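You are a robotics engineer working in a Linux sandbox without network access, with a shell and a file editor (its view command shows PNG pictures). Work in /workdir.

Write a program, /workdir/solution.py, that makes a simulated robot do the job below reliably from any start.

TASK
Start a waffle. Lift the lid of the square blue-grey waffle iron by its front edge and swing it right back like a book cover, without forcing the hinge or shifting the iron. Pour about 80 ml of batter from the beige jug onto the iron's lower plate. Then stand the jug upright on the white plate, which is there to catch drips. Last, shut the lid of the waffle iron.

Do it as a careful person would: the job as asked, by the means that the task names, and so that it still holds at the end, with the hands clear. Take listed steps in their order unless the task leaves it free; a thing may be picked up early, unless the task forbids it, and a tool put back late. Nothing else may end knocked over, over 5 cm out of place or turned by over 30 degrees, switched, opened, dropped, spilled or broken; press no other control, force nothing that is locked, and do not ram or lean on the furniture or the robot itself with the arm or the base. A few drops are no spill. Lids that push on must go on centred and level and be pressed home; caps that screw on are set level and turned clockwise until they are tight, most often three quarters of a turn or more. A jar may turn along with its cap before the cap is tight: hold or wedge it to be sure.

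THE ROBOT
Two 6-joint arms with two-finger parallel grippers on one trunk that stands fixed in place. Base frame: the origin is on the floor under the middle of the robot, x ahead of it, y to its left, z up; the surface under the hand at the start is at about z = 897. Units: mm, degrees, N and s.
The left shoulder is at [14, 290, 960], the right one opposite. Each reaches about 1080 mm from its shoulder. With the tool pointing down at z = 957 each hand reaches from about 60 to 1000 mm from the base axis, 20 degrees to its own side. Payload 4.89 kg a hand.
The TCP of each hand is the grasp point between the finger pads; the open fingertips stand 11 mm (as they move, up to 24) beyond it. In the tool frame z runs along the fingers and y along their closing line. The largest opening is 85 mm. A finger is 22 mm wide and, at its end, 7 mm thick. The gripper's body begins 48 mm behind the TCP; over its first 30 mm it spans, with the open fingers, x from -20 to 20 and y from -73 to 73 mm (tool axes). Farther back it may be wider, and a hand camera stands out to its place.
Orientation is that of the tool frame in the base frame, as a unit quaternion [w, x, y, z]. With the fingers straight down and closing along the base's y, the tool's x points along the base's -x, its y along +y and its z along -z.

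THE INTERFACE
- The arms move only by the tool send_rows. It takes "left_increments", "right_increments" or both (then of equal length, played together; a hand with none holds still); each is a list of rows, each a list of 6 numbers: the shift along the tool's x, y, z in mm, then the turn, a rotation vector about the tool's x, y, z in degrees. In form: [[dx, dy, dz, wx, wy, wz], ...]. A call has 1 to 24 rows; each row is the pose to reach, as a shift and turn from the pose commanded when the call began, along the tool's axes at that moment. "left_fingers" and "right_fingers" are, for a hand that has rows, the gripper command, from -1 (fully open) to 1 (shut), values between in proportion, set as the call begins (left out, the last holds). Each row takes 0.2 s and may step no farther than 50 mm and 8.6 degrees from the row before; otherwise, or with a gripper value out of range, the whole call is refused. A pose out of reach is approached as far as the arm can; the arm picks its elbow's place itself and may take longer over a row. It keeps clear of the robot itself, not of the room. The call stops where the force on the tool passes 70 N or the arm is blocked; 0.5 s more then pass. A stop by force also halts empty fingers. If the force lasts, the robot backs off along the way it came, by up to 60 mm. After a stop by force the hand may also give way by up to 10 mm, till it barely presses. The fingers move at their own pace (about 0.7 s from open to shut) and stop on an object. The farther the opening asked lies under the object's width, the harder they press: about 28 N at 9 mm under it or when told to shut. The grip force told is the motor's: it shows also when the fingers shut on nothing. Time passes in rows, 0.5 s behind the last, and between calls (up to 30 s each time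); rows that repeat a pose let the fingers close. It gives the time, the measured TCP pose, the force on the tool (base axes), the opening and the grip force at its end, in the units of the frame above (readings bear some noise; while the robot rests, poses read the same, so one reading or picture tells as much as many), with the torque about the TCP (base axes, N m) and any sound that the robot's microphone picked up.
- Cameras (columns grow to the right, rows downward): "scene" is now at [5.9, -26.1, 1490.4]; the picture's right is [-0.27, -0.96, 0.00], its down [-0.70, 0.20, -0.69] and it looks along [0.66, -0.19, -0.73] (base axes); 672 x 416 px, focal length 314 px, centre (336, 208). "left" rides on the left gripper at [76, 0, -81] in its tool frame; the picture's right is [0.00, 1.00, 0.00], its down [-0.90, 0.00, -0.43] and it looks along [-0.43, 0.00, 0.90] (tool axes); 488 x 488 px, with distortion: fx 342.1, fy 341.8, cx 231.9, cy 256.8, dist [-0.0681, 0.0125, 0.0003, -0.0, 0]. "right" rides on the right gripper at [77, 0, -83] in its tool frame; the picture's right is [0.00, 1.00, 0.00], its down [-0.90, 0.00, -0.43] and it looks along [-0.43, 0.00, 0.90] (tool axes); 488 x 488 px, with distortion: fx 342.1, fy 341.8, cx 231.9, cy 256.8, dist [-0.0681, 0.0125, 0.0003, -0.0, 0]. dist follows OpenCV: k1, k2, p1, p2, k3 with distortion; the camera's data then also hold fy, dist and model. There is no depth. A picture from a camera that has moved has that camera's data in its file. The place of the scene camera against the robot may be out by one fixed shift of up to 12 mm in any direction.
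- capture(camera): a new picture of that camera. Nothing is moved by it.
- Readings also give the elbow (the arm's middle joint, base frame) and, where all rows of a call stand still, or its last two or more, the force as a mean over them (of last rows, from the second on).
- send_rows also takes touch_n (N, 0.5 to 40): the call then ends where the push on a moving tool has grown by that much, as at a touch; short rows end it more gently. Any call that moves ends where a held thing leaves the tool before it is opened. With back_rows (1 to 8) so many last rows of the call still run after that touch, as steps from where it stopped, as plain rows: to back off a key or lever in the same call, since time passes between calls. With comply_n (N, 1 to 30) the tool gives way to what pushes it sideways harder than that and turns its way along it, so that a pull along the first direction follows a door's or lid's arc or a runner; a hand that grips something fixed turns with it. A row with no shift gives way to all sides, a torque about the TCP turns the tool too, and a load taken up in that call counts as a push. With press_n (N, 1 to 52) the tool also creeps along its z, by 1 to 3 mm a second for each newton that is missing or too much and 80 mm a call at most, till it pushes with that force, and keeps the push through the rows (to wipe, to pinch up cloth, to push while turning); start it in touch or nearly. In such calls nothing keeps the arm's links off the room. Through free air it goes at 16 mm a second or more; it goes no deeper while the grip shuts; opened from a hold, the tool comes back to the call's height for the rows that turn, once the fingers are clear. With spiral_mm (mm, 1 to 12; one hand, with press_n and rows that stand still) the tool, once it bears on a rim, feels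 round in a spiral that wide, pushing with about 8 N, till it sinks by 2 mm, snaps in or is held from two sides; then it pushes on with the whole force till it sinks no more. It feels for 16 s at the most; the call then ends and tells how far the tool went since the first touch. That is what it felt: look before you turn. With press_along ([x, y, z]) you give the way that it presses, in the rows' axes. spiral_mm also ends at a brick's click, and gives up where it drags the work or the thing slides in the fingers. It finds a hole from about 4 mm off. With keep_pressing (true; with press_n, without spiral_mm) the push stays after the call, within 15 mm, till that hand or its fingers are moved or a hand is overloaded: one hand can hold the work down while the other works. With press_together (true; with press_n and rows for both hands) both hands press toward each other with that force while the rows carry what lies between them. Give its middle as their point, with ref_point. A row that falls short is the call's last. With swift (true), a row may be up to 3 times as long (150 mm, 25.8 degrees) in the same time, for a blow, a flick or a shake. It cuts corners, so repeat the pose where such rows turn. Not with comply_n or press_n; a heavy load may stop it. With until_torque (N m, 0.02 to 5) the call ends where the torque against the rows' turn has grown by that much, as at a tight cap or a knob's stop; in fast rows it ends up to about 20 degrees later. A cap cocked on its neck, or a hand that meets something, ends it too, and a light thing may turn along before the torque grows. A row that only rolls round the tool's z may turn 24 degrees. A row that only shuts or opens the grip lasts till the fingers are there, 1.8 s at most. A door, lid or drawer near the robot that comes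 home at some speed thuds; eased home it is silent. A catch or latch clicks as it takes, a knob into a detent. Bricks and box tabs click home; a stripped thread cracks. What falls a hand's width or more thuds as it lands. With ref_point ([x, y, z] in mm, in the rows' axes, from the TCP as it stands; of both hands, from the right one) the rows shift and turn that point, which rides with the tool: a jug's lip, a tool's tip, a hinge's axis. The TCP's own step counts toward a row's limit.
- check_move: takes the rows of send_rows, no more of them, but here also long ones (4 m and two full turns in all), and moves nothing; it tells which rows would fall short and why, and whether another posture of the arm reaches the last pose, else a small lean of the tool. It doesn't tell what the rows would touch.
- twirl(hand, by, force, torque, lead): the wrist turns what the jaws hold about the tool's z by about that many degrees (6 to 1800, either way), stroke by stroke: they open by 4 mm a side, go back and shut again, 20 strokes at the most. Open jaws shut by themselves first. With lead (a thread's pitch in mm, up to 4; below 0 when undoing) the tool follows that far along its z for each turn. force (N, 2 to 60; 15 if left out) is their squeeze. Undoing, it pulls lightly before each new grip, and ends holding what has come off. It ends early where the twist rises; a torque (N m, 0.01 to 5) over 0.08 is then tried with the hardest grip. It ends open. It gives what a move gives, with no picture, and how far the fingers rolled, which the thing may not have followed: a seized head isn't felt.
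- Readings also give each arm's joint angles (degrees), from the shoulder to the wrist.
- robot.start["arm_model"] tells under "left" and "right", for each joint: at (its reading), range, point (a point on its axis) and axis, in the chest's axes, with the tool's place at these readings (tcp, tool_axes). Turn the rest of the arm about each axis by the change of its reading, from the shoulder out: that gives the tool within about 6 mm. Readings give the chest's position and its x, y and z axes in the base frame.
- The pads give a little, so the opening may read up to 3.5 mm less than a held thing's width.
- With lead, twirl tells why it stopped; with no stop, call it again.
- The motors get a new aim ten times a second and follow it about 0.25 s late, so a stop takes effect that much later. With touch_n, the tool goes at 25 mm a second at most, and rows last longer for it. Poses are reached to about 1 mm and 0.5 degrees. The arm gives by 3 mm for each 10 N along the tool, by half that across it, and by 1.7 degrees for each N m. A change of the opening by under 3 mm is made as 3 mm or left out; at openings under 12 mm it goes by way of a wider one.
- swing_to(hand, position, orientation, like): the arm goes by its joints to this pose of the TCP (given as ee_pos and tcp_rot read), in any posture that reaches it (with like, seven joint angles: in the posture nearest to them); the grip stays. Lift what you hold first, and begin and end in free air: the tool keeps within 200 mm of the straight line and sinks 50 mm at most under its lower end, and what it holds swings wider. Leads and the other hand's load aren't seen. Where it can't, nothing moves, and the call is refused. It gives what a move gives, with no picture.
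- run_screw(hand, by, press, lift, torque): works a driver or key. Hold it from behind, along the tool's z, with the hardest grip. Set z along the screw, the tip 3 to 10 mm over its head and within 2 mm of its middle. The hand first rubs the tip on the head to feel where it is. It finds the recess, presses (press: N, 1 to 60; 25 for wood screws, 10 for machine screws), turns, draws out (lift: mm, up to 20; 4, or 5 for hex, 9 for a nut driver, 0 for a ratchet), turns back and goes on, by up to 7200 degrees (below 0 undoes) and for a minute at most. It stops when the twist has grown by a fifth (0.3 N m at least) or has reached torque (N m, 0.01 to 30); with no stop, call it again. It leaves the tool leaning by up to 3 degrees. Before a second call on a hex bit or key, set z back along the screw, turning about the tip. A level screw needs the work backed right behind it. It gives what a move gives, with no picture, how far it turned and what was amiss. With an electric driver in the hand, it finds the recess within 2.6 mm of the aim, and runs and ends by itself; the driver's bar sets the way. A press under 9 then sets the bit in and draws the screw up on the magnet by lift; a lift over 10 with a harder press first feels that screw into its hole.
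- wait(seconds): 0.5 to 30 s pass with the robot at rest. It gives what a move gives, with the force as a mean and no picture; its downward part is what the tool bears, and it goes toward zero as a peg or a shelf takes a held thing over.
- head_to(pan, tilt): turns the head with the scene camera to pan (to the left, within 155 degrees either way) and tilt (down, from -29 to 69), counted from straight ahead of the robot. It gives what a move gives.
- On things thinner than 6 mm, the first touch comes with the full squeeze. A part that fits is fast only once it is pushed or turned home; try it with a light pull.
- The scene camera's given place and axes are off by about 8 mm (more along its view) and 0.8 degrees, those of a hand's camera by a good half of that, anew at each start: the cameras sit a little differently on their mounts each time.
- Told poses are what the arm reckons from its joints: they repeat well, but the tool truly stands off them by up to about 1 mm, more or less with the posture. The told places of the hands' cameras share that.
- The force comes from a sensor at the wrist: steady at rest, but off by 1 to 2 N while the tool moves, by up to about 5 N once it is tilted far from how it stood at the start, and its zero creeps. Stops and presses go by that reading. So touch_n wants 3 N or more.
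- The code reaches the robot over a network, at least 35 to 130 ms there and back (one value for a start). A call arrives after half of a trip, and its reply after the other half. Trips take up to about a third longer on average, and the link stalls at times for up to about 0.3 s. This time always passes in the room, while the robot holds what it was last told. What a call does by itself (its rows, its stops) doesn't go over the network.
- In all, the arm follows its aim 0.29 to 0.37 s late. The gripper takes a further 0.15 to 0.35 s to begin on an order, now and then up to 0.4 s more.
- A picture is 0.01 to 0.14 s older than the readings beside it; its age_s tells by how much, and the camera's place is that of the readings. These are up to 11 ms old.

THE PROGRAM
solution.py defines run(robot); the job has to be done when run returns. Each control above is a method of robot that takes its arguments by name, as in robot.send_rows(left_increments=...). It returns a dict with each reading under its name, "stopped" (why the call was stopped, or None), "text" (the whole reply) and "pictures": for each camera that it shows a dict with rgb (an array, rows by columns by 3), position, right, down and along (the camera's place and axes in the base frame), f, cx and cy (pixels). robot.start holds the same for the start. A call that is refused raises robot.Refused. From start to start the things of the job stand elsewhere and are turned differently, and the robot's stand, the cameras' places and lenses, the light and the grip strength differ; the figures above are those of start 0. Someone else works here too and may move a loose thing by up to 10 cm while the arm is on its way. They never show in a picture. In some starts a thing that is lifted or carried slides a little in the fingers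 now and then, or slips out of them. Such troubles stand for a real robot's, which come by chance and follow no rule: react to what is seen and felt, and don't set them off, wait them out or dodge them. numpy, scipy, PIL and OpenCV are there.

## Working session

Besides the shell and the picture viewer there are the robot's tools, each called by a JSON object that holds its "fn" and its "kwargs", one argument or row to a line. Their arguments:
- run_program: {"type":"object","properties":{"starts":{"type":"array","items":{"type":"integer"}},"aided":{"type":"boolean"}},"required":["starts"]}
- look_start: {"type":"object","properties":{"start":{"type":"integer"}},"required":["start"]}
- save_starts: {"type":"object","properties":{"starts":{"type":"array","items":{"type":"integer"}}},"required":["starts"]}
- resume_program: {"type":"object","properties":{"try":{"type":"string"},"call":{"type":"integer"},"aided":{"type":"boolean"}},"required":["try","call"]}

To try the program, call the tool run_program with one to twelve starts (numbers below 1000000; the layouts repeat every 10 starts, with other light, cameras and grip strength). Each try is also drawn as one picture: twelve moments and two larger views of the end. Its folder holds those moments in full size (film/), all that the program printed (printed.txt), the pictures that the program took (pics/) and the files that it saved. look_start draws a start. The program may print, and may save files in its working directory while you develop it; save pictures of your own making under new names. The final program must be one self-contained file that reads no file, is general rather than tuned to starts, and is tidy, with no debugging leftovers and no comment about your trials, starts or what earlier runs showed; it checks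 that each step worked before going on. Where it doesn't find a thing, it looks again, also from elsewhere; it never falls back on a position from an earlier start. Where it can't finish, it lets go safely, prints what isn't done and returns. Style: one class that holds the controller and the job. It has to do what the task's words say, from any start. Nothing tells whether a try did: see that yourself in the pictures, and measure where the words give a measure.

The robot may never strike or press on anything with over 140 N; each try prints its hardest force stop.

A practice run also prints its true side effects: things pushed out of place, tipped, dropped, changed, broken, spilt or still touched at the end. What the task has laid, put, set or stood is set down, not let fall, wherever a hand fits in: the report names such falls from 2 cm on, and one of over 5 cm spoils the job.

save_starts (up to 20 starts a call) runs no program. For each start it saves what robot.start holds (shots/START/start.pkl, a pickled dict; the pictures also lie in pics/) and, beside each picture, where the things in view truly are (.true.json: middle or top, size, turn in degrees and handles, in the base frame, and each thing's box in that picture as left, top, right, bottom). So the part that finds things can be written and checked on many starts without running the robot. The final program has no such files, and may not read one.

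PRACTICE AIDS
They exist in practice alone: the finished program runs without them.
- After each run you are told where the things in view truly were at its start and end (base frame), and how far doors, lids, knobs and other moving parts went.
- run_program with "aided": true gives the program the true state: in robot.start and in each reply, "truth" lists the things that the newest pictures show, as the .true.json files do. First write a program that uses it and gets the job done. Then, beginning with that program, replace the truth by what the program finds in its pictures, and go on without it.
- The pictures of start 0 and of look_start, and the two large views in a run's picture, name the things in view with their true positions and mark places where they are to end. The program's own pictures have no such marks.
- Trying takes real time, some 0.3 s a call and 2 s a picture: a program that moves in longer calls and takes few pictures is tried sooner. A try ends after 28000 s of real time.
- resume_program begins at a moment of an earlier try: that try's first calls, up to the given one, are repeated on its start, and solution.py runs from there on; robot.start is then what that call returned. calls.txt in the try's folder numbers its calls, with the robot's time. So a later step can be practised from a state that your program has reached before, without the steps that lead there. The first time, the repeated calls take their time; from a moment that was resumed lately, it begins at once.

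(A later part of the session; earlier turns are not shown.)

View /workdir/dev/v.png

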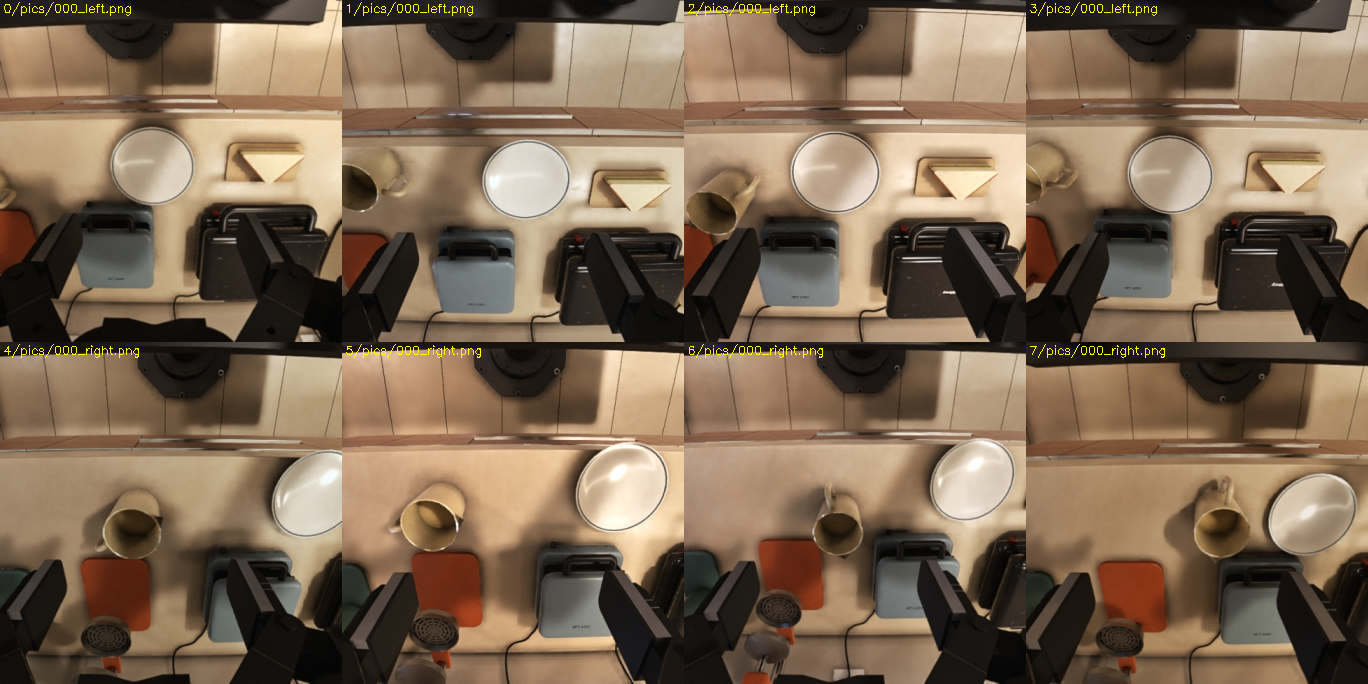

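{"fn": "run_program", "kwargs": {
  "starts": [1,3,5,6,7,8,9,10],
  "aided": true
}}

```text
start 1: the program ran to its end; ended at 304 s after 119 calls; force stops 0; side effects: none; picture: runs/011_start1/film.png
truly, at the start (base frame, mm): waffle iron lid middle [766.0, 100.0, 979.0], turned to -0.0 degrees (shut 0.0, open 100.0); batter jug middle [477.0, -96.0, 957.0], turned -106.0 degrees; waffle iron middle [761.0, 100.0, 929.0], turned -90.0 degrees; side plate middle [505.0, 223.0, 908.0], turned -6.0 degrees
truly, at the end (base frame, mm): waffle iron lid middle [766.0, 100.0, 979.0], turned to -0.0 degrees (shut 0.0, open 100.0); batter jug middle [494.0, 243.0, 965.0], turned -74.0 degrees; waffle iron middle [761.0, 100.0, 929.0], turned -90.0 degrees; side plate middle [505.0, 223.0, 908.0], turned -6.0 degrees; sandwich middle [527.0, 469.0, 931.0], turned -90.0 degrees
truly, parts that move: waffle iron lid turns from 0 (shut) to 100 (open) degrees: -0 at the start, -0 to 98.3 on the way, -0 at the end; waffle iron switch turns from -25 (shut) to 25 (open) degrees: -25 at the start, -25 to -25 on the way, -25 at the end; citrus press ram slides from 0 (shut) to 70 (open) mm: -0 at the start, -0 to -0 on the way, -0 at the end; sandwich press switch turns from -7 (shut) to 7 (open) degrees: -7 at the start, -7 to -7 on the way, -7 at the end; tableware top drawer slides from 0 (shut) to 440 (open) mm: 0 at the start, 0 to 0 on the way, 0 at the end; sandwich press lid turns from 0 (shut) to 100 (open) degrees: -0 at the start, -0 to -0 on the way, -0 at the end; citrus press lever turns from 0 (shut) to 90 (open) degrees: -0 at the start, -0 to -0 on the way, -0 at the end
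 122.0, 1042.0], -102.0, 1) lid 97.7 iron ([761.0, 100.0], -90.0) plate [505.0, 223.0]
139 pouring 63.179134574653375 jug ([697.0, 179.0, 1075.0], -56.0, 63) lid 97.9 iron ([761.0, 100.0], -90.0) plate [505.0, 223.0]
159 level [-1.5  0.4 -2.6] jug ([533.0, 123.0, 1042.0], -103.0, 1) lid 97.9 iron ([761.0, 100.0], -90.0) plate [505.0, 223.0]
poured 52 ml of 260 ml
188 pouring 65.43327945285138 jug ([698.0, 178.0, 1073.0], -59.0, 65) lid 98.1 iron ([761.0, 100.0], -90.0) plate [505.0, 223.0]
208 level [-1.2  0.2 -2.6] jug ([532.0, 123.0, 1042.0], -104.0, 0) lid 98.1 iron ([761.0, 100.0], -90.0) plate [505.0, 223.0]
poured 80 ml of 260 ml
214 pour the batter jug ([532.0, 123.0, 1042.0], -104.0, 0) lid 98.1 iron ([761.0, 100.0], -90.0) plate [505.0, 223.0]
223 landed jug ([494.0, 243.0, 965.0], -74.0, 1) lid 98.1 iron ([761.0, 100.0], -90.0) plate [505.0, 223.0]
246 stand the jug on the plate jug ([494.0, 243.0, 965.0], -74.0, 0) lid 98.1 iron ([761.0, 100.0], -90.0) plate [505.0, 223.0]
250 ironpre left jug ([494.0, 243.0, 965.0], -74.0, 0) lid 98.1 iron ([761.0, 100.0], -90.0) plate [505.0, 223.0]
arc 98 lid 98.3 rad -0.3 [-0.4  0.1 -0.2] off [0. 0. 0.] meas-aim [ 0.5  0.4 -1.1] [0.5 0.1 0. ] bar in tool [ 0.4 -1.   2.8] pivot [870.0, 100.0, 967.0] 15.6
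arc 92 lid 92.7 rad -9.5 [ 1.2  0.4 -9.7] off [-0.   0.  -0.1] meas-aim [ 1.   0.4 -0.8] [ 0.6 -0.1  0.1] bar in tool [ 0.4 -1.   3.2] pivot [870.0, 100.0, 967.0] 15.6
arc 86 lid 87.0 rad -4.6 [ 2.7 -0.6 -4.6] off [-0.2  0.1 -1.8] meas-aim [0.9 0.4 1.5] [ 0.6 -0.4  0.2] bar in tool [ 0.4 -0.9  4.1] pivot [870.0, 100.0, 967.0] 15.6
arc 81 lid 81.2 rad 1.0 [ 2.4 -1.   1.3] off [-0.2 -0.  -2.6] meas-aim [0.2 0.5 2.8] [ 0.6 -0.4  0.2] bar in tool [ 0.5 -1.2  4.9] pivot [870.0, 100.0, 967.0] 15.6
arc 17 lid 16.4 rad -1.4 [ 1.2  0.4 -0.9] off [ 0.2 -0.2 -1.6] meas-aim [ 0.3  0.7 -0.3] [ 0.2  0.1 -0.1] bar in tool [0.5 0.2 1.7] pivot [870.0, 100.0, 967.0] 15.6
arc 11 lid 10.6 rad -2.3 [ 2.2 -0.4 -0.8] off [ 0.4 -0.1 -1.7] meas-aim [ 0.4  0.7 -0.7] [-0.1 -0.6  0.1] bar in tool [0.6 0.1 1.2] pivot [870.0, 100.0, 967.0] 15.6
295 end stopped in row 16 (left hand): the force on the tool changed by as much as was asked; the commanded pose now lies on the row's line, as far along as the tool got [ 1.5 -1.6 -0.1] [] jug ([494.0, 243.0, 965.0], -74.0, 0) lid -0.0 iron ([761.0, 100.0], -90.0) plate [505.0, 223.0]
299 shut the lid jug ([494.0, 243.0, 965.0], -74.0, 0) lid -0.0 iron ([761.0, 100.0], -90.0) plate [505.0, 223.0]

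start 3: the program ran to its end; ended at 313 s after 123 calls; force stops 0; side effects: none; picture: runs/011_start3/film.png
truly, at the start (base frame, mm): waffle iron lid middle [716.0, 50.0, 979.0], turned to -0.0 degrees (shut 0.0, open 100.0); batter jug middle [462.0, -125.0, 957.0], turned -102.0 degrees; waffle iron middle [711.0, 50.0, 929.0], turned -90.0 degrees; side plate middle [490.0, 150.0, 908.0], turned 90.0 degrees; citrus press ram middle [720.0, -280.0, 1161.0], slid to -0.0 (shut 0.0, open 70.0)
truly, at the end (base frame, mm): waffle iron lid middle [716.0, 50.0, 979.0], turned to -0.0 degrees (shut 0.0, open 100.0); batter jug middle [482.0, 171.0, 965.0], turned -92.0 degrees; waffle iron middle [711.0, 50.0, 929.0], turned -90.0 degrees; side plate middle [490.0, 150.0, 908.0], turned 90.0 degrees; sandwich middle [477.0, 419.0, 931.0], turned -90.0 degrees; sandwich board middle [480.0, 419.0, 903.0], turned -90.0 degrees; gas button middle [710.0, -560.0, 1289.0], slid to -0.0 (shut 0.0, open 5.0)
truly, parts that move: waffle iron lid turns from 0 (shut) to 100 (open) degrees: -0 at the start, -0 to 98.1 on the way, -0 at the end; citrus press ram slides from 0 (shut) to 70 (open) mm: -0 at the start, -0 to -0 on the way, -0 at the end; gas button slides from 0 (shut) to 5 (open) mm: -0 at the start, -0 to -0 on the way, -0 at the end; waffle iron switch turns from -25 (shut) to 25 (open) degrees: -25 at the start, -25 to -25 on the way, -25 at the end; sandwich press switch turns from -7 (shut) to 7 (open) degrees: -7 at the start, -7 to -7 on the way, -7 at the end; sandwich press lid turns from 0 (shut) to 100 (open) degrees: -0 at the start, -0 to -0 on the way, -0 at the end; tableware top drawer slides from 0 (shut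) to 440 (open) mm: 0 at the start, 0 to 0 on the way, 0 at the end; citrus press lever turns from 0 (shut) to 90 (open) degrees: -0 at the start, -0 to -0 on the way, -0 at the end
484.0, 73.0, 1041.0], -100.0, 0) lid 97.3 iron ([711.0, 50.0], -90.0) plate [490.0, 150.0]
138 pouring 63.179134574653375 jug ([646.0, 129.0, 1074.0], -56.0, 63) lid 97.5 iron ([711.0, 50.0], -90.0) plate [490.0, 150.0]
159 level [ 1.4  1.1 -4.9] jug ([481.0, 72.0, 1040.0], -103.0, 0) lid 97.5 iron ([711.0, 50.0], -90.0) plate [490.0, 150.0]
poured 52 ml of 260 ml
187 pouring 65.43327945285138 jug ([647.0, 126.0, 1074.0], -59.0, 65) lid 97.8 iron ([711.0, 50.0], -90.0) plate [490.0, 150.0]
207 level [ 0.8  0.9 -4.8] jug ([480.0, 73.0, 1038.0], -104.0, 3) lid 97.8 iron ([711.0, 50.0], -90.0) plate [490.0, 150.0]
poured 80 ml of 260 ml
212 pour the batter jug ([480.0, 73.0, 1038.0], -104.0, 3) lid 97.8 iron ([711.0, 50.0], -90.0) plate [490.0, 150.0]
220 landed jug ([483.0, 172.0, 967.0], -89.0, 3) lid 97.8 iron ([711.0, 50.0], -90.0) plate [490.0, 150.0]
245 stand the jug on the plate jug ([482.0, 171.0, 965.0], -92.0, 0) lid 97.8 iron ([711.0, 50.0], -90.0) plate [490.0, 150.0]
258 ironpre right jug ([482.0, 171.0, 965.0], -92.0, 0) lid 97.8 iron ([711.0, 50.0], -90.0) plate [490.0, 150.0]
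arc 98 lid 98.1 rad 0.1 [-0.4  0.4  0.2] off [0. 0. 0.] meas-aim [ 0.8  0.8 -1. ] [ 0.3  0.2 -0.2] bar in tool [-14.2  -0.8   3. ] pivot [820.0, 50.0, 967.0] 15.6
arc 92 lid 92.6 rad -0.9 [ 3.2  0.4 -1.2] off [0. 0. 0.] meas-aim [ 1.   0.7 -0.5] [ 0.5 -0.1 -0.1] bar in tool [-14.3  -0.8   4.1] pivot [820.0, 50.0, 967.0] 15.6
arc 86 lid 86.8 rad 0.3 [ 3.2 -0.3  0.3] off [-0.   0.1 -0.1] meas-aim [0.8 0.8 0.3] [ 0.5 -0.1 -0.1] bar in tool [-14.1  -0.7   4.6] pivot [820.0, 50.0, 967.0] 15.6
arc 80 lid 81.0 rad 3.2 [ 2.3 -0.1  3.5] off [-0.   0.1 -0.1] meas-aim [0.3 0.6 1.1] [ 0.4 -0.2 -0.1] bar in tool [-14.3  -0.4   5.3] pivot [820.0, 50.0, 967.0] 15.6
arc 17 lid 16.7 rad -0.0 [ 0.   0.2 -0.1] off [ 0.6 -0.   0.7] meas-aim [0.5 0.8 0. ] [-0.2  0.1  0.2] bar in tool [-14.2   0.8   2.6] pivot [820.0, 50.0, 967.0] 15.6
arc 11 lid 10.8 rad -1.0 [ 1.   0.3 -0.2] off [ 0.6 -0.   0.7] meas-aim [ 0.7  0.7 -0.7] [-0.1 -0.2  0.3] bar in tool [-14.3   0.9   2.1] pivot [820.0, 50.0, 967.0] 15.6
302 end stopped in row 17 (right hand): the force on the tool changed by as much as was asked; the commanded pose now lies on the row's line, as far along as the tool got [1.3 0.3 0.6] [] jug ([482.0, 171.0, 965.0], -92.0, 0) lid -0.0 iron ([711.0, 50.0], -90.0) plate [490.0, 150.0]
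306 shut the lid jug ([482.0, 171.0, 965.0], -92.0, 0) lid -0.0 iron ([711.0, 50.0], -90.0) plate [490.0, 150.0]

start 5: the program ran to its end; ended at 302 s after 118 calls; force stops 0; side effects: none; picture: runs/011_start5/film.png
truly, at the start (base frame, mm): waffle iron lid middle [716.0, 100.0, 979.0], turned to -0.0 degrees (shut 0.0, open 100.0); batter jug middle [495.0, -238.0, 957.0], turned 101.0 degrees; waffle iron middle [711.0, 100.0, 929.0], turned -90.0 degrees; side plate middle [456.0, 169.0, 908.0], turned -180.0 degrees; citrus press ram middle [720.0, -230.0, 1161.0], slid to -0.0 (shut 0.0, open 70.0)
truly, at the end (base frame, mm): waffle iron lid middle [716.0, 100.0, 979.0], turned to -0.0 degrees (shut 0.0, open 100.0); batter jug middle [457.0, 148.0, 965.0], turned 105.0 degrees; waffle iron middle [711.0, 100.0, 929.0], turned -90.0 degrees; side plate middle [456.0, 169.0, 908.0], turned -180.0 degrees; sandwich middle [477.0, 469.0, 931.0], turned -90.0 degrees; sandwich board middle [480.0, 469.0, 903.0], turned -90.0 degrees; gas button middle [710.0, -510.0, 1289.0], slid to -0.0 (shut 0.0, open 5.0); soda maker head middle [716.0, -510.0, 1262.0], slid to 0.5 (shut 0.0, open 110.0)
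truly, parts that move: waffle iron lid turns from 0 (shut) to 100 (open) degrees: -0 at the start, -0 to 98.1 on the way, -0 at the end; citrus press ram slides from 0 (shut) to 70 (open) mm: -0 at the start, -0 to -0 on the way, -0 at the end; gas button slides from 0 (shut) to 5 (open) mm: -0 at the start, -0 to -0 on the way, -0 at the end; soda maker head slides from 0 (shut) to 110 (open) mm: 0.5 at the start, 0.5 to 0.5 on the way, 0.5 at the end; waffle iron switch turns from -25 (shut) to 25 (open) degrees: -25 at the start, -25 to -25 on the way, -25 at the end; sandwich press switch turns from -7 (shut) to 7 (open) degrees: -7 at the start, -7 to -7 on the way, -7 at the end; tableware top drawer slides from 0 (shut) to 440 (open) mm: 0 at the start, 0 to 0 on the way, 0 at the end; sandwich press lid turns from 0 (shut) to 100 (open) degrees: -0 at the start, -0 to -0 on the way, -0 at the end
, 79.0, 1040.0], 102.0, 0) lid 97.6 iron ([711.0, 100.0], -90.0) plate [456.0, 169.0]
137 pouring 63.179134574653375 jug ([715.0, -7.0, 1060.0], 92.0, 64) lid 97.8 iron ([711.0, 100.0], -90.0) plate [456.0, 169.0]
158 level [-0.5 -0.4 -2.7] jug ([483.0, 79.0, 1039.0], 101.0, 4) lid 97.8 iron ([711.0, 100.0], -90.0) plate [456.0, 169.0]
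poured 52 ml of 260 ml
186 pouring 65.43327945285138 jug ([716.0, -5.0, 1059.0], 92.0, 66) lid 98.0 iron ([711.0, 100.0], -90.0) plate [456.0, 169.0]
206 level [-0.6 -1.4 -2.5] jug ([484.0, 80.0, 1039.0], 101.0, 4) lid 98.0 iron ([711.0, 100.0], -90.0) plate [456.0, 169.0]
poured 80 ml of 260 ml
210 pour the batter jug ([484.0, 80.0, 1039.0], 101.0, 4) lid 98.0 iron ([711.0, 100.0], -90.0) plate [456.0, 169.0]
217 landed jug ([459.0, 148.0, 968.0], 101.0, 4) lid 98.0 iron ([711.0, 100.0], -90.0) plate [456.0, 169.0]
243 stand the jug on the plate jug ([457.0, 148.0, 965.0], 105.0, 0) lid 98.0 iron ([711.0, 100.0], -90.0) plate [456.0, 169.0]
248 ironpre left jug ([457.0, 148.0, 965.0], 105.0, 0) lid 98.0 iron ([711.0, 100.0], -90.0) plate [456.0, 169.0]
arc 98 lid 98.1 rad -0.1 [-0.3 -0.1 -0. ] off [0. 0. 0.] meas-aim [ 0.6 -0.3 -0.8] [ 0.3 -0.3 -0.2] bar in tool [14.2  0.4  8.9] pivot [820.0, 100.0, 967.0] 15.6
arc 92 lid 92.6 rad -1.0 [ 2.6 -0.8 -1.3] off [-0. -0. -0.] meas-aim [ 1.9 -0.1 -0.7] [ 0.4 -0.7 -0.1] bar in tool [13.9  0.2  9. ] pivot [820.0, 100.0, 967.0] 15.6
arc 86 lid 86.8 rad 2.1 [ 2.7 -0.2  2.1] off [-0.  -0.1 -0.2] meas-aim [ 1.4 -0.   0.1] [ 0.4 -0.8 -0.1] bar in tool [13.6  0.1  9.7] pivot [820.0, 100.0, 967.0] 15.6
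arc 81 lid 81.1 rad 1.8 [ 2.2 -0.2  2. ] off [-0.  -0.1  0.2] meas-aim [ 1.  -0.   0.3] [ 0.4 -0.8 -0.1] bar in tool [13.2  0.2 10.5] pivot [820.0, 100.0, 967.0] 15.6
arc 17 lid 16.5 rad -1.5 [ 1.4  0.2 -0.6] off [-0.7  0.2  2.2] meas-aim [ 1.5 -0.5 -2.5] [-0.4 -1.   0.1] bar in tool [14.1 -0.8  8.9] pivot [820.0, 100.0, 967.0] 15.6
arc 11 lid 10.9 rad -0.6 [ 0.6  0.5 -0.1] off [-0.4  0.2  2.1] meas-aim [ 1.9 -0.7 -1.7] [-0.3 -0.8  0.3] bar in tool [14.4 -1.   8.7] pivot [820.0, 100.0, 967.0] 15.6
293 end stopped in row 17 (left hand): the force on the tool changed by as much as was asked; the commanded pose now lies on the row's line, as far along as the tool got [-0.4  0.4  0.2] [] jug ([457.0, 148.0, 965.0], 105.0, 0) lid -0.0 iron ([711.0, 100.0], -90.0) plate [456.0, 169.0]
297 shut the lid jug ([457.0, 148.0, 965.0], 105.0, 0) lid -0.0 iron ([711.0, 100.0], -90.0) plate [456.0, 169.0]

start 6: the program ran to its end; ended at 303 s after 118 calls; force stops 0; side effects: none; picture: runs/011_start6/film.png
truly, at the start (base frame, mm): waffle iron lid middle [716.0, 100.0, 979.0], turned to -0.0 degrees (shut 0.0, open 100.0); batter jug middle [519.0, -97.0, 957.0], turned 14.0 degrees; waffle iron middle [711.0, 100.0, 929.0], turned -90.0 degrees; side plate middle [458.0, 221.0, 908.0], turned 98.0 degrees; citrus press ram middle [720.0, -230.0, 1161.0], slid to -0.0 (shut 0.0, open 70.0)
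truly, at the end (base frame, mm): waffle iron lid middle [716.0, 100.0, 979.0], turned to -0.0 degrees (shut 0.0, open 100.0); batter jug middle [455.0, 216.0, 965.0], turned 53.0 degrees; waffle iron middle [711.0, 100.0, 929.0], turned -90.0 degrees; side plate middle [458.0, 221.0, 908.0], turned 98.0 degrees; sandwich middle [477.0, 469.0, 931.0], turned -90.0 degrees; sandwich board middle [480.0, 469.0, 903.0], turned -90.0 degrees; gas button middle [710.0, -510.0, 1289.0], slid to -0.0 (shut 0.0, open 5.0); soda maker head middle [716.0, -510.0, 1262.0], slid to 0.5 (shut 0.0, open 110.0)
truly, parts that move: waffle iron lid turns from 0 (shut) to 100 (open) degrees: -0 at the start, -0 to 98.4 on the way, -0 at the end; citrus press ram slides from 0 (shut) to 70 (open) mm: -0 at the start, -0 to -0 on the way, -0 at the end; gas button slides from 0 (shut) to 5 (open) mm: -0 at the start, -0 to -0 on the way, -0 at the end; soda maker head slides from 0 (shut) to 110 (open) mm: 0.5 at the start, 0.5 to 0.5 on the way, 0.5 at the end; waffle iron switch turns from -25 (shut) to 25 (open) degrees: -25 at the start, -25 to -25 on the way, -25 at the end; sandwich press switch turns from -7 (shut) to 7 (open) degrees: -7 at the start, -7 to -7 on the way, -7 at the end; sandwich press lid turns from 0 (shut) to 100 (open) degrees: -0 at the start, -0 to -0 on the way, -0 at the end; tableware top drawer slides from 0 (shut) to 440 (open) mm: 0 at the start, 0 to 0 on the way, 0 at the end
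4] jug ([459.0, 97.0, 1042.0], 11.0, 0) lid 97.8 iron ([711.0, 100.0], -90.0) plate [458.0, 221.0]
137 pouring 63.179134574653375 jug ([611.0, 83.0, 1063.0], 13.0, 64) lid 98.0 iron ([711.0, 100.0], -90.0) plate [458.0, 221.0]
157 level [ 1.1 -0.1 -3.9] jug ([460.0, 97.0, 1039.0], 11.0, 3) lid 98.0 iron ([711.0, 100.0], -90.0) plate [458.0, 221.0]
poured 52 ml of 260 ml
186 pouring 65.43327945285138 jug ([610.0, 81.0, 1060.0], 9.0, 67) lid 98.2 iron ([711.0, 100.0], -90.0) plate [458.0, 221.0]
207 level [ 0.6 -0.3 -3.6] jug ([460.0, 96.0, 1037.0], 10.0, 7) lid 98.2 iron ([711.0, 100.0], -90.0) plate [458.0, 221.0]
poured 80 ml of 260 ml
212 pour the batter jug ([460.0, 96.0, 1037.0], 10.0, 7) lid 98.2 iron ([711.0, 100.0], -90.0) plate [458.0, 221.0]
221 landed jug ([446.0, 203.0, 970.0], 54.0, 7) lid 98.2 iron ([711.0, 100.0], -90.0) plate [458.0, 221.0]
244 stand the jug on the plate jug ([455.0, 216.0, 965.0], 53.0, 0) lid 98.2 iron ([711.0, 100.0], -90.0) plate [458.0, 221.0]
248 ironpre left jug ([455.0, 216.0, 965.0], 53.0, 0) lid 98.2 iron ([711.0, 100.0], -90.0) plate [458.0, 221.0]
arc 98 lid 98.4 rad 0.1 [-1.2  0.5  0.3] off [0. 0. 0.] meas-aim [ 0.2 -0.7 -0.9] [ 0.2  0.2 -0.4] bar in tool [-0.7 -1.   3.1] pivot [820.0, 100.0, 967.0] 15.7
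arc 92 lid 93.1 rad -5.3 [ 0.7 -0.5 -5.4] off [0.  0.1 0. ] meas-aim [ 1.7 -0.8 -0.9] [ 0.3 -0.2 -0.3] bar in tool [-0.8 -1.1  3.8] pivot [820.0, 100.0, 967.0] 15.7
arc 87 lid 87.1 rad -4.2 [ 1.4  0.3 -4.2] off [-0.1 -0.  -0.9] meas-aim [ 0.9 -0.7  0.7] [ 0.3 -0.2 -0.3] bar in tool [-0.7 -1.   4.1] pivot [820.0, 100.0, 967.0] 15.7
arc 81 lid 81.4 rad 2.2 [1.3 0.4 2.4] off [-0.1  0.  -1.7] meas-aim [ 0.9 -0.9  2.2] [ 0.3 -0.3 -0.3] bar in tool [-0.9 -0.8  4.8] pivot [820.0, 100.0, 967.0] 15.7
arc 17 lid 16.5 rad 0.9 [-1.  -0.2 -0.1] off [-1.4 -0.   0.7] meas-aim [ 0.4 -0.6  0.4] [-0.2  0.  -0.2] bar in tool [-0.6  0.2  4.8] pivot [820.0, 100.0, 967.0] 15.7
arc 11 lid 10.7 rad -1.9 [ 1.9  0.7 -0.3] off [-1.5 -0.1  0.8] meas-aim [ 0.8 -0.6  0.1] [ 0.1 -0.1 -0.1] bar in tool [-0.7  0.2  4.5] pivot [820.0, 100.0, 967.0] 15.7
294 end stopped in row 16 (left hand): the force on the tool changed by as much as was asked; the commanded pose now lies on the row's line, as far along as the tool got [-0.9 -0.6  0.8] [] jug ([455.0, 216.0, 965.0], 53.0, 0) lid -0.0 iron ([711.0, 100.0], -90.0) plate [458.0, 221.0]
298 shut the lid jug ([455.0, 216.0, 965.0], 53.0, 0) lid -0.0 iron ([711.0, 100.0], -90.0) plate [458.0, 221.0]

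start 7: the program ran to its end; ended at 311 s after 122 calls; force stops 0; side effects: none; picture: runs/011_start7/film.png
truly, at the start (base frame, mm): waffle iron lid middle [716.0, 0.0, 979.0], turned to -0.0 degrees (shut 0.0, open 100.0); batter jug middle [456.0, -114.0, 957.0], turned -10.0 degrees; waffle iron middle [711.0, 0.0, 929.0], turned -90.0 degrees; side plate middle [490.0, 100.0, 908.0], turned 90.0 degrees; sandwich middle [477.0, 369.0, 931.0], turned -90.0 degrees; citrus press ram middle [720.0, -330.0, 1161.0], slid to -0.0 (shut 0.0, open 70.0)
truly, at the end (base frame, mm): waffle iron lid middle [716.0, 0.0, 979.0], turned to -0.0 degrees (shut 0.0, open 100.0); batter jug middle [469.0, 96.0, 965.0], turned 11.0 degrees; waffle iron middle [711.0, 0.0, 929.0], turned -90.0 degrees; side plate middle [490.0, 100.0, 908.0], turned 90.0 degrees; sandwich middle [477.0, 369.0, 931.0], turned -90.0 degrees; sandwich board middle [480.0, 369.0, 903.0], turned -90.0 degrees
truly, parts that move: waffle iron lid turns from 0 (shut) to 100 (open) degrees: -0 at the start, -0 to 98.2 on the way, -0 at the end; citrus press ram slides from 0 (shut) to 70 (open) mm: -0 at the start, -0 to -0 on the way, -0 at the end; sandwich press switch turns from -7 (shut) to 7 (open) degrees: -7 at the start, -7 to -7 on the way, -7 at the end; waffle iron switch turns from -25 (shut) to 25 (open) degrees: -25 at the start, -25 to -25 on the way, -25 at the end; tableware top drawer slides from 0 (shut) to 440 (open) mm: 0 at the start, 0 to 0 on the way, 0 at the end; sandwich press lid turns from 0 (shut) to 100 (open) degrees: -0 at the start, -0 to -0 on the way, -0 at the end; citrus press lever turns from 0 (shut) to 90 (open) degrees: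 -0 at the start, -0 to -0 on the way, -0 at the end
el [ 0.2  0.5 -6.2] jug ([460.0, -5.0, 1042.0], 10.0, 1) lid 97.7 iron ([711.0, 0.0], -90.0) plate [490.0, 100.0]
137 pouring 63.179134574653375 jug ([614.0, -19.0, 1064.0], 11.0, 63) lid 97.8 iron ([711.0, 0.0], -90.0) plate [490.0, 100.0]
156 level [ 0.4  0.7 -4.9] jug ([460.0, -5.0, 1042.0], 11.0, 1) lid 97.8 iron ([711.0, 0.0], -90.0) plate [490.0, 100.0]
poured 52 ml of 260 ml
184 pouring 65.43327945285138 jug ([615.0, -18.0, 1063.0], 11.0, 65) lid 98.0 iron ([711.0, 0.0], -90.0) plate [490.0, 100.0]
203 level [ 0.3  0.8 -4.8] jug ([459.0, -4.0, 1042.0], 11.0, 1) lid 98.0 iron ([711.0, 0.0], -90.0) plate [490.0, 100.0]
poured 80 ml of 260 ml
208 pour the batter jug ([459.0, -4.0, 1042.0], 11.0, 1) lid 98.0 iron ([711.0, 0.0], -90.0) plate [490.0, 100.0]
216 landed jug ([468.0, 96.0, 965.0], 11.0, 1) lid 98.0 iron ([711.0, 0.0], -90.0) plate [490.0, 100.0]
242 stand the jug on the plate jug ([469.0, 96.0, 965.0], 11.0, 0) lid 98.0 iron ([711.0, 0.0], -90.0) plate [490.0, 100.0]
254 ironpre right jug ([469.0, 96.0, 965.0], 11.0, 0) lid 98.0 iron ([711.0, 0.0], -90.0) plate [490.0, 100.0]
arc 98 lid 98.2 rad -0.3 [-0.3 -0.  -0.2] off [0. 0. 0.] meas-aim [ 0.5  0.  -1. ] [ 0.5 -0.  -0.2] bar in tool [-15.   -0.8   2.9] pivot [820.0, 0.0, 967.0] 15.5
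arc 92 lid 92.7 rad -11.0 [  2.2  -0.3 -11.2] off [-0. -0. -0.] meas-aim [ 1.  -0.1 -0.6] [ 0.5 -0.1 -0.1] bar in tool [-15.1  -0.8   3.8] pivot [820.0, 0.0, 967.0] 15.5
arc 86 lid 86.9 rad -4.9 [ 3.2 -0.5 -4.9] off [-0.2 -0.  -2. ] meas-aim [0.7 0.1 1.8] [ 0.5 -0.3 -0. ] bar in tool [-14.9  -0.9   4.3] pivot [820.0, 0.0, 967.0] 15.5
arc 81 lid 80.9 rad 0.4 [ 2.5 -0.3  0.7] off [-0.2 -0.1 -2.9] meas-aim [-0.6  0.2  3.1] [ 0.5 -0.4  0. ] bar in tool [-14.9  -1.    4.9] pivot [820.0, 0.0, 967.0] 15.5
arc 17 lid 16.1 rad 0.7 [-0.2 -3.2  1.4] off [-0.6 -0.6 -1.4] meas-aim [-0.2  0.7  0.2] [ 0.2  0.3 -0. ] bar in tool [-14.9   0.5   3.7] pivot [820.0, 0.0, 967.0] 15.5
arc 11 lid 10.2 rad -2.6 [2.8 0.8 0.6] off [-0.7 -0.9 -1.3] meas-aim [ 0.1  0.9 -0.4] [ 0.2  0.2 -0. ] bar in tool [-15.    0.5   3.6] pivot [820.0, 0.0, 967.0] 15.5
300 end stopped in row 14 (right hand): the force on the tool changed by as much as was asked; the commanded pose now lies on the row's line, as far along as the tool got [0.8 0.1 2. ] [] jug ([469.0, 96.0, 965.0], 11.0, 0) lid -0.0 iron ([711.0, 0.0], -90.0) plate [490.0, 100.0]
304 shut the lid jug ([469.0, 96.0, 965.0], 11.0, 0) lid -0.0 iron ([711.0, 0.0], -90.0) plate [490.0, 100.0]

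start 8: the program ran to its end; ended at 315 s after 124 calls; force stops 0; side effects: none; picture: runs/011_start8/film.png
truly, at the start (base frame, mm): waffle iron lid middle [766.0, 50.0, 979.0], turned to -0.0 degrees (shut 0.0, open 100.0); batter jug middle [509.0, -70.0, 957.0], turned -120.0 degrees; waffle iron middle [761.0, 50.0, 929.0], turned -90.0 degrees; side plate middle [540.0, 150.0, 908.0], turned 90.0 degrees
truly, at the end (base frame, mm): waffle iron lid middle [766.0, 50.0, 979.0], turned to -0.0 degrees (shut 0.0, open 100.0); batter jug middle [535.0, 171.0, 965.0], turned -89.0 degrees; waffle iron middle [761.0, 50.0, 929.0], turned -90.0 degrees; side plate middle [540.0, 150.0, 908.0], turned 90.0 degrees; sandwich middle [527.0, 419.0, 931.0], turned -90.0 degrees
truly, parts that move: waffle iron lid turns from 0 (shut) to 100 (open) degrees: -0 at the start, -0 to 98.1 on the way, -0 at the end; waffle iron switch turns from -25 (shut) to 25 (open) degrees: -25 at the start, -25 to -25 on the way, -25 at the end; citrus press ram slides from 0 (shut) to 70 (open) mm: -0 at the start, -0 to -0 on the way, -0 at the end; sandwich press switch turns from -7 (shut) to 7 (open) degrees: -7 at the start, -7 to -7 on the way, -7 at the end; tableware top drawer slides from 0 (shut) to 440 (open) mm: 0 at the start, 0 to 0 on the way, 0 at the end; sandwich press lid turns from 0 (shut) to 100 (open) degrees: -0 at the start, -0 to -0 on the way, -0 at the end; citrus press lever turns from 0 (shut) to 90 (open) degrees: -0 at the start, -0 to -0 on the way, -0 at the end
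67.0, 1042.0], -130.0, 1) lid 97.4 iron ([761.0, 50.0], -90.0) plate [540.0, 150.0]
133 pouring 63.179134574653375 jug ([698.0, 129.0, 1075.0], -55.0, 63) lid 97.6 iron ([761.0, 50.0], -90.0) plate [540.0, 150.0]
156 level [-0.2 -0.3 -2.9] jug ([544.0, 67.0, 1042.0], -132.0, 1) lid 97.6 iron ([761.0, 50.0], -90.0) plate [540.0, 150.0]
poured 52 ml of 260 ml
186 pouring 65.43327945285138 jug ([698.0, 127.0, 1073.0], -56.0, 65) lid 97.8 iron ([761.0, 50.0], -90.0) plate [540.0, 150.0]
208 level [ 0.  -0.  -2.7] jug ([544.0, 68.0, 1043.0], -133.0, 1) lid 97.8 iron ([761.0, 50.0], -90.0) plate [540.0, 150.0]
poured 80 ml of 260 ml
214 pour the batter jug ([543.0, 68.0, 1042.0], -133.0, 1) lid 97.8 iron ([761.0, 50.0], -90.0) plate [540.0, 150.0]
222 landed jug ([536.0, 172.0, 967.0], -87.0, 2) lid 97.8 iron ([761.0, 50.0], -90.0) plate [540.0, 150.0]
246 stand the jug on the plate jug ([535.0, 171.0, 965.0], -89.0, 0) lid 97.8 iron ([761.0, 50.0], -90.0) plate [540.0, 150.0]
259 ironpre right jug ([535.0, 171.0, 965.0], -89.0, 0) lid 97.8 iron ([761.0, 50.0], -90.0) plate [540.0, 150.0]
arc 98 lid 98.1 rad 0.3 [-0.4 -0.1  0.3] off [0. 0. 0.] meas-aim [ 0.4 -0.2 -0.8] [ 0.3  0.5 -0.2] bar in tool [-15.2  -0.8   3.4] pivot [870.0, 50.0, 967.0] 15.6
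arc 92 lid 92.6 rad -3.8 [ 2.7 -1.5 -4. ] off [ 0. -0.  0.] meas-aim [ 1.6 -0.4 -0.5] [ 0.4 -0.1 -0.2] bar in tool [-15.4  -0.5   3.5] pivot [870.0, 50.0, 967.0] 15.6
arc 86 lid 86.7 rad -0.7 [ 3.  -0.4 -0.6] off [-0.1 -0.2 -0.6] meas-aim [ 0.8 -0.   0.7] [ 0.4 -0.1 -0.1] bar in tool [-15.2  -0.5   4.2] pivot [870.0, 50.0, 967.0] 15.6
arc 80 lid 81.1 rad 2.0 [ 2.6 -0.4  2.4] off [-0.1 -0.2 -0.8] meas-aim [ 1.  -0.1  1.8] [ 0.4 -0.2 -0.1] bar in tool [-15.3  -0.3   5.1] pivot [870.0, 50.0, 967.0] 15.6
arc 17 lid 16.6 rad -1.0 [ 1.2 -0.1  0.2] off [ 0.4 -0.3  0.3] meas-aim [0.3 0.1 0.4] [-0.4 -0.5  0.2] bar in tool [-15.2   0.9   3. ] pivot [870.0, 50.0, 967.0] 15.6
arc 11 lid 11.0 rad -1.7 [ 1.8 -0.6  0.1] off [ 0.6 -0.3  0.3] meas-aim [0.2 0.1 0.6] [-0.4 -0.5  0.2] bar in tool [-15.2   0.4   2.6] pivot [870.0, 50.0, 967.0] 15.6
304 end stopped in row 17 (right hand): the force on the tool changed by as much as was asked; the commanded pose now lies on the row's line, as far along as the tool got [1.1 0.  0.9] [] jug ([535.0, 171.0, 965.0], -89.0, 0) lid -0.0 iron ([761.0, 50.0], -90.0) plate [540.0, 150.0]
308 shut the lid jug ([535.0, 171.0, 965.0], -89.0, 0) lid -0.0 iron ([761.0, 50.0], -90.0) plate [540.0, 150.0]

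start 9: the program ran to its end; ended at 314 s after 123 calls; force stops 0; side effects: batter jug tipped; spilled 132 ml or g; something was spilt; picture: runs/011_start9/film.png
truly, at the start (base frame, mm): waffle iron lid middle [766.0, 100.0, 979.0], turned to -0.0 degrees (shut 0.0, open 100.0); batter jug middle [501.0, -47.0, 957.0], turned -130.0 degrees; waffle iron middle [761.0, 100.0, 929.0], turned -90.0 degrees; side plate middle [516.0, 246.0, 908.0], turned 5.0 degrees; citrus press ram middle [770.0, -230.0, 1161.0], slid to -0.0 (shut 0.0, open 70.0)
truly, at the end (base frame, mm): waffle iron lid middle [766.0, 100.0, 979.0], turned to -0.0 degrees (shut 0.0, open 100.0); batter jug middle [502.0, 270.0, 947.0], turned -65.0 degrees; waffle iron middle [761.0, 100.0, 929.0], turned -90.0 degrees; side plate middle [514.0, 244.0, 908.0], turned 6.0 degrees; sandwich middle [527.0, 469.0, 931.0], turned -90.0 degrees; sandwich board middle [530.0, 469.0, 903.0], turned -90.0 degrees
truly, parts that move: waffle iron lid turns from 0 (shut) to 100 (open) degrees: -0 at the start, -0 to 98.9 on the way, -0 at the end; citrus press ram slides from 0 (shut) to 70 (open) mm: -0 at the start, -0 to -0 on the way, 0 at the end; waffle iron switch turns from -25 (shut) to 25 (open) degrees: -25 at the start, -25 to -25 on the way, -25 at the end; sandwich press switch turns from -7 (shut) to 7 (open) degrees: -7 at the start, -7 to -7 on the way, -7 at the end; tableware top drawer slides from 0 (shut) to 440 (open) mm: 0 at the start, 0 to 0 on the way, 0 at the end; sandwich press lid turns from 0 (shut) to 100 (open) degrees: -0 at the start, -0 to -0 on the way, -0 at the end; citrus press lever turns from 0 (shut) to 90 (open) degrees: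 -0 at the start, -0 to -0 on the way, -0 at the end
0, 983.0], -75.0, 56) lid 97.7 iron ([761.0, 100.0], -90.0) plate [516.0, 246.0]
137 pouring 63.179134574653375 jug ([667.0, 207.0, 1069.0], 143.0, 96) lid 98.2 iron ([761.0, 100.0], -90.0) plate [516.0, 246.0]
160 level [-0.8 -1.9 -2.6] jug ([548.0, 134.0, 1001.0], -135.0, 74) lid 98.5 iron ([761.0, 100.0], -90.0) plate [516.0, 246.0]
poured 52 ml of 260 ml
191 pouring 65.43327945285138 jug ([666.0, 193.0, 1071.0], -179.0, 101) lid 98.6 iron ([761.0, 100.0], -90.0) plate [516.0, 246.0]
214 level [-1.  -2.2 -2.7] jug ([547.0, 135.0, 1001.0], -136.0, 75) lid 98.8 iron ([761.0, 100.0], -90.0) plate [516.0, 246.0]
poured 80 ml of 260 ml
219 pour the batter jug ([547.0, 135.0, 1001.0], -136.0, 75) lid 98.8 iron ([761.0, 100.0], -90.0) plate [516.0, 246.0]
232 landed jug ([477.0, 253.0, 972.0], -75.0, 61) lid 98.8 iron ([761.0, 100.0], -90.0) plate [514.0, 244.0]
256 stand the jug on the plate jug ([502.0, 270.0, 947.0], -65.0, 87) lid 98.8 iron ([761.0, 100.0], -90.0) plate [514.0, 244.0]
261 ironpre left jug ([502.0, 270.0, 947.0], -65.0, 87) lid 98.8 iron ([761.0, 100.0], -90.0) plate [514.0, 244.0]
arc 99 lid 98.9 rad -0.1 [ 0.3  0.1 -0.2] off [0. 0. 0.] meas-aim [-0.2  0.7 -0.3] [ 0.6 -0.1 -0.1] bar in tool [12.8  0.3  9.5] pivot [870.0, 100.0, 967.0] 15.6
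arc 93 lid 93.4 rad 0.5 [ 3.4 -0.2  0.1] off [-0.  0. -0.] meas-aim [0.9 0.6 0.2] [ 0.4 -0.5 -0.1] bar in tool [12.6  0.1 10.1] pivot [870.0, 100.0, 967.0] 15.6
arc 87 lid 87.6 rad 1.6 [ 3.  -0.3  1.6] off [ 0.  -0.   0.1] meas-aim [1.  0.8 0.4] [ 0.4 -0.3 -0.2] bar in tool [12.4  0.  10.1] pivot [870.0, 100.0, 967.0] 15.6
arc 81 lid 81.7 rad 2.9 [2.6 0.2 3.2] off [ 0.  -0.   0.3] meas-aim [-0.2  0.5  0.7] [ 0.3 -0.5 -0.1] bar in tool [12.2  0.3 11.3] pivot [870.0, 100.0, 967.0] 15.6
arc 17 lid 16.8 rad -0.5 [ 0.5  0.7 -0.2] off [-0.   0.1  1.9] meas-aim [ 0.8  0.3 -0.6] [-0.2 -0.5 -0.2] bar in tool [13.3 -1.2  9.2] pivot [870.0, 100.0, 967.0] 15.6
arc 11 lid 10.8 rad -1.6 [ 1.5  0.7 -0.6] off [0.1 0.2 1.9] meas-aim [ 0.6  0.1 -1.4] [-0.2 -0.6 -0.2] bar in tool [13.5 -1.   9. ] pivot [870.0, 100.0, 967.0] 15.6
304 end stopped in row 8 (left hand): the force on the tool changed by as much as was asked; the commanded pose now lies on the row's line, as far along as the tool got [-0.3 -0.3 -3. ] [] jug ([502.0, 270.0, 947.0], -65.0, 87) lid 2.5 iron ([761.0, 100.0], -90.0) plate [514.0, 244.0]
308 shut the lid jug ([502.0, 270.0, 947.0], -65.0, 87) lid -0.0 iron ([761.0, 100.0], -90.0) plate [514.0, 244.0]

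start 10: the program ran to its end; ended at 310 s after 121 calls; force stops 0; side effects: none; picture: runs/011_start10/film.png
truly, at the start (base frame, mm): waffle iron lid middle [716.0, 50.0, 979.0], turned to -0.0 degrees (shut 0.0, open 100.0); batter jug middle [538.0, -257.0, 957.0], turned -100.0 degrees; waffle iron middle [711.0, 50.0, 929.0], turned -90.0 degrees; side plate middle [490.0, 150.0, 908.0], turned 90.0 degrees; citrus press ram middle [720.0, -280.0, 1161.0], slid to -0.0 (shut 0.0, open 70.0)
truly, at the end (base frame, mm): waffle iron lid middle [716.0, 50.0, 979.0], turned to -0.0 degrees (shut 0.0, open 100.0); batter jug middle [479.0, 171.0, 965.0], turned -79.0 degrees; waffle iron middle [711.0, 50.0, 929.0], turned -90.0 degrees; side plate middle [490.0, 150.0, 908.0], turned 90.0 degrees; sandwich middle [477.0, 419.0, 931.0], turned -90.0 degrees; sandwich board middle [480.0, 419.0, 903.0], turned -90.0 degrees; gas button middle [710.0, -560.0, 1289.0], slid to -0.0 (shut 0.0, open 5.0)
truly, parts that move: waffle iron lid turns from 0 (shut) to 100 (open) degrees: -0 at the start, -0 to 98 on the way, -0 at the end; citrus press ram slides from 0 (shut) to 70 (open) mm: -0 at the start, -0 to -0 on the way, -0 at the end; gas button slides from 0 (shut) to 5 (open) mm: -0 at the start, -0 to -0 on the way, -0 at the end; waffle iron switch turns from -25 (shut) to 25 (open) degrees: -25 at the start, -25 to -25 on the way, -25 at the end; sandwich press switch turns from -7 (shut) to 7 (open) degrees: -7 at the start, -7 to -7 on the way, -7 at the end; tableware top drawer slides from 0 (shut) to 440 (open) mm: 0 at the start, 0 to 0 on the way, 0 at the end; sandwich press lid turns from 0 (shut) to 100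 (open) degrees: -0 at the start, -0 to -0 on the way, -0 at the end; citrus press lever turns from 0 (shut) to 90 (open) degrees: -0 at the start, -0 to -0 on the way, -0 at the end
 1.6 -5.2] jug ([480.0, 72.0, 1036.0], -89.0, 6) lid 97.4 iron ([711.0, 50.0], -90.0) plate [490.0, 150.0]
144 pouring 63.179134574653375 jug ([642.0, 130.0, 1072.0], -49.0, 66) lid 97.7 iron ([711.0, 50.0], -90.0) plate [490.0, 150.0]
164 level [ 1.9  2.1 -3.7] jug ([479.0, 73.0, 1037.0], -88.0, 6) lid 97.7 iron ([711.0, 50.0], -90.0) plate [490.0, 150.0]
poured 52 ml of 260 ml
192 pouring 65.43327945285138 jug ([644.0, 129.0, 1071.0], -49.0, 68) lid 97.9 iron ([711.0, 50.0], -90.0) plate [490.0, 150.0]
213 level [ 2.2  1.6 -3.9] jug ([480.0, 72.0, 1034.0], -87.0, 9) lid 97.9 iron ([711.0, 50.0], -90.0) plate [490.0, 150.0]
poured 80 ml of 260 ml
218 pour the batter jug ([480.0, 72.0, 1034.0], -87.0, 10) lid 97.9 iron ([711.0, 50.0], -90.0) plate [490.0, 150.0]
226 landed jug ([482.0, 171.0, 969.0], -73.0, 5) lid 97.9 iron ([711.0, 50.0], -90.0) plate [490.0, 150.0]
251 stand the jug on the plate jug ([479.0, 171.0, 965.0], -79.0, 0) lid 97.9 iron ([711.0, 50.0], -90.0) plate [490.0, 150.0]
256 ironpre left jug ([479.0, 171.0, 965.0], -79.0, 0) lid 97.9 iron ([711.0, 50.0], -90.0) plate [490.0, 150.0]
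arc 98 lid 98.0 rad -0.3 [-0.5  0.1 -0.2] off [0. 0. 0.] meas-aim [-0.2 -0.4 -0.6] [ 0.5  0.4 -0.2] bar in tool [-0.3 -0.8  3.4] pivot [820.0, 50.0, 967.0] 15.5
arc 92 lid 92.5 rad -2.1 [ 3.1 -1.6 -2.4] off [-0.  0. -0.] meas-aim [ 0.4 -0.1 -0.6] [ 0.5 -0.3  0.1] bar in tool [ 0.2 -1.   3.8] pivot [820.0, 50.0, 967.0] 15.5
arc 86 lid 86.7 rad 0.9 [ 2.8 -0.2  0.9] off [-0.  -0.2 -0.4] meas-aim [ 0.3 -0.3  0.5] [ 0.5 -0.3  0. ] bar in tool [ 0.2 -0.6  4.3] pivot [820.0, 50.0, 967.0] 15.5
arc 80 lid 80.9 rad 2.4 [2.3 0.  2.7] off [-0.  -0.2 -0.3] meas-aim [-0.6 -0.1  0.8] [ 0.5 -0.4  0.2] bar in tool [ 0.8 -0.9  5.1] pivot [820.0, 50.0, 967.0] 15.5
arc 17 lid 16.7 rad 0.4 [-0.5  0.1 -0.2] off [-0.3  0.4  1.3] meas-aim [-0.5 -0.8  0.7] [-0.1 -0.6  0.4] bar in tool [0.5 0.5 4.8] pivot [820.0, 50.0, 967.0] 15.5
arc 11 lid 10.9 rad -0.7 [ 0.7 -0.3 -0.1] off [-0.4  0.4  1.4] meas-aim [-0.1 -0.8  0.1] [-0.3 -0.6  0.4] bar in tool [0.2 0.3 4.2] pivot [820.0, 50.0, 967.0] 15.5
301 end stopped in row 16 (left hand): the force on the tool changed by as much as was asked; the commanded pose now lies on the row's line, as far along as the tool got [-2.4 -0.3  1.2] [] jug ([479.0, 171.0, 965.0], -79.0, 0) lid -0.0 iron ([711.0, 50.0], -90.0) plate [490.0, 150.0]
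304 shut the lid jug ([479.0, 171.0, 965.0], -79.0, 0) lid -0.0 iron ([711.0, 50.0], -90.0) plate [490.0, 150.0]
```

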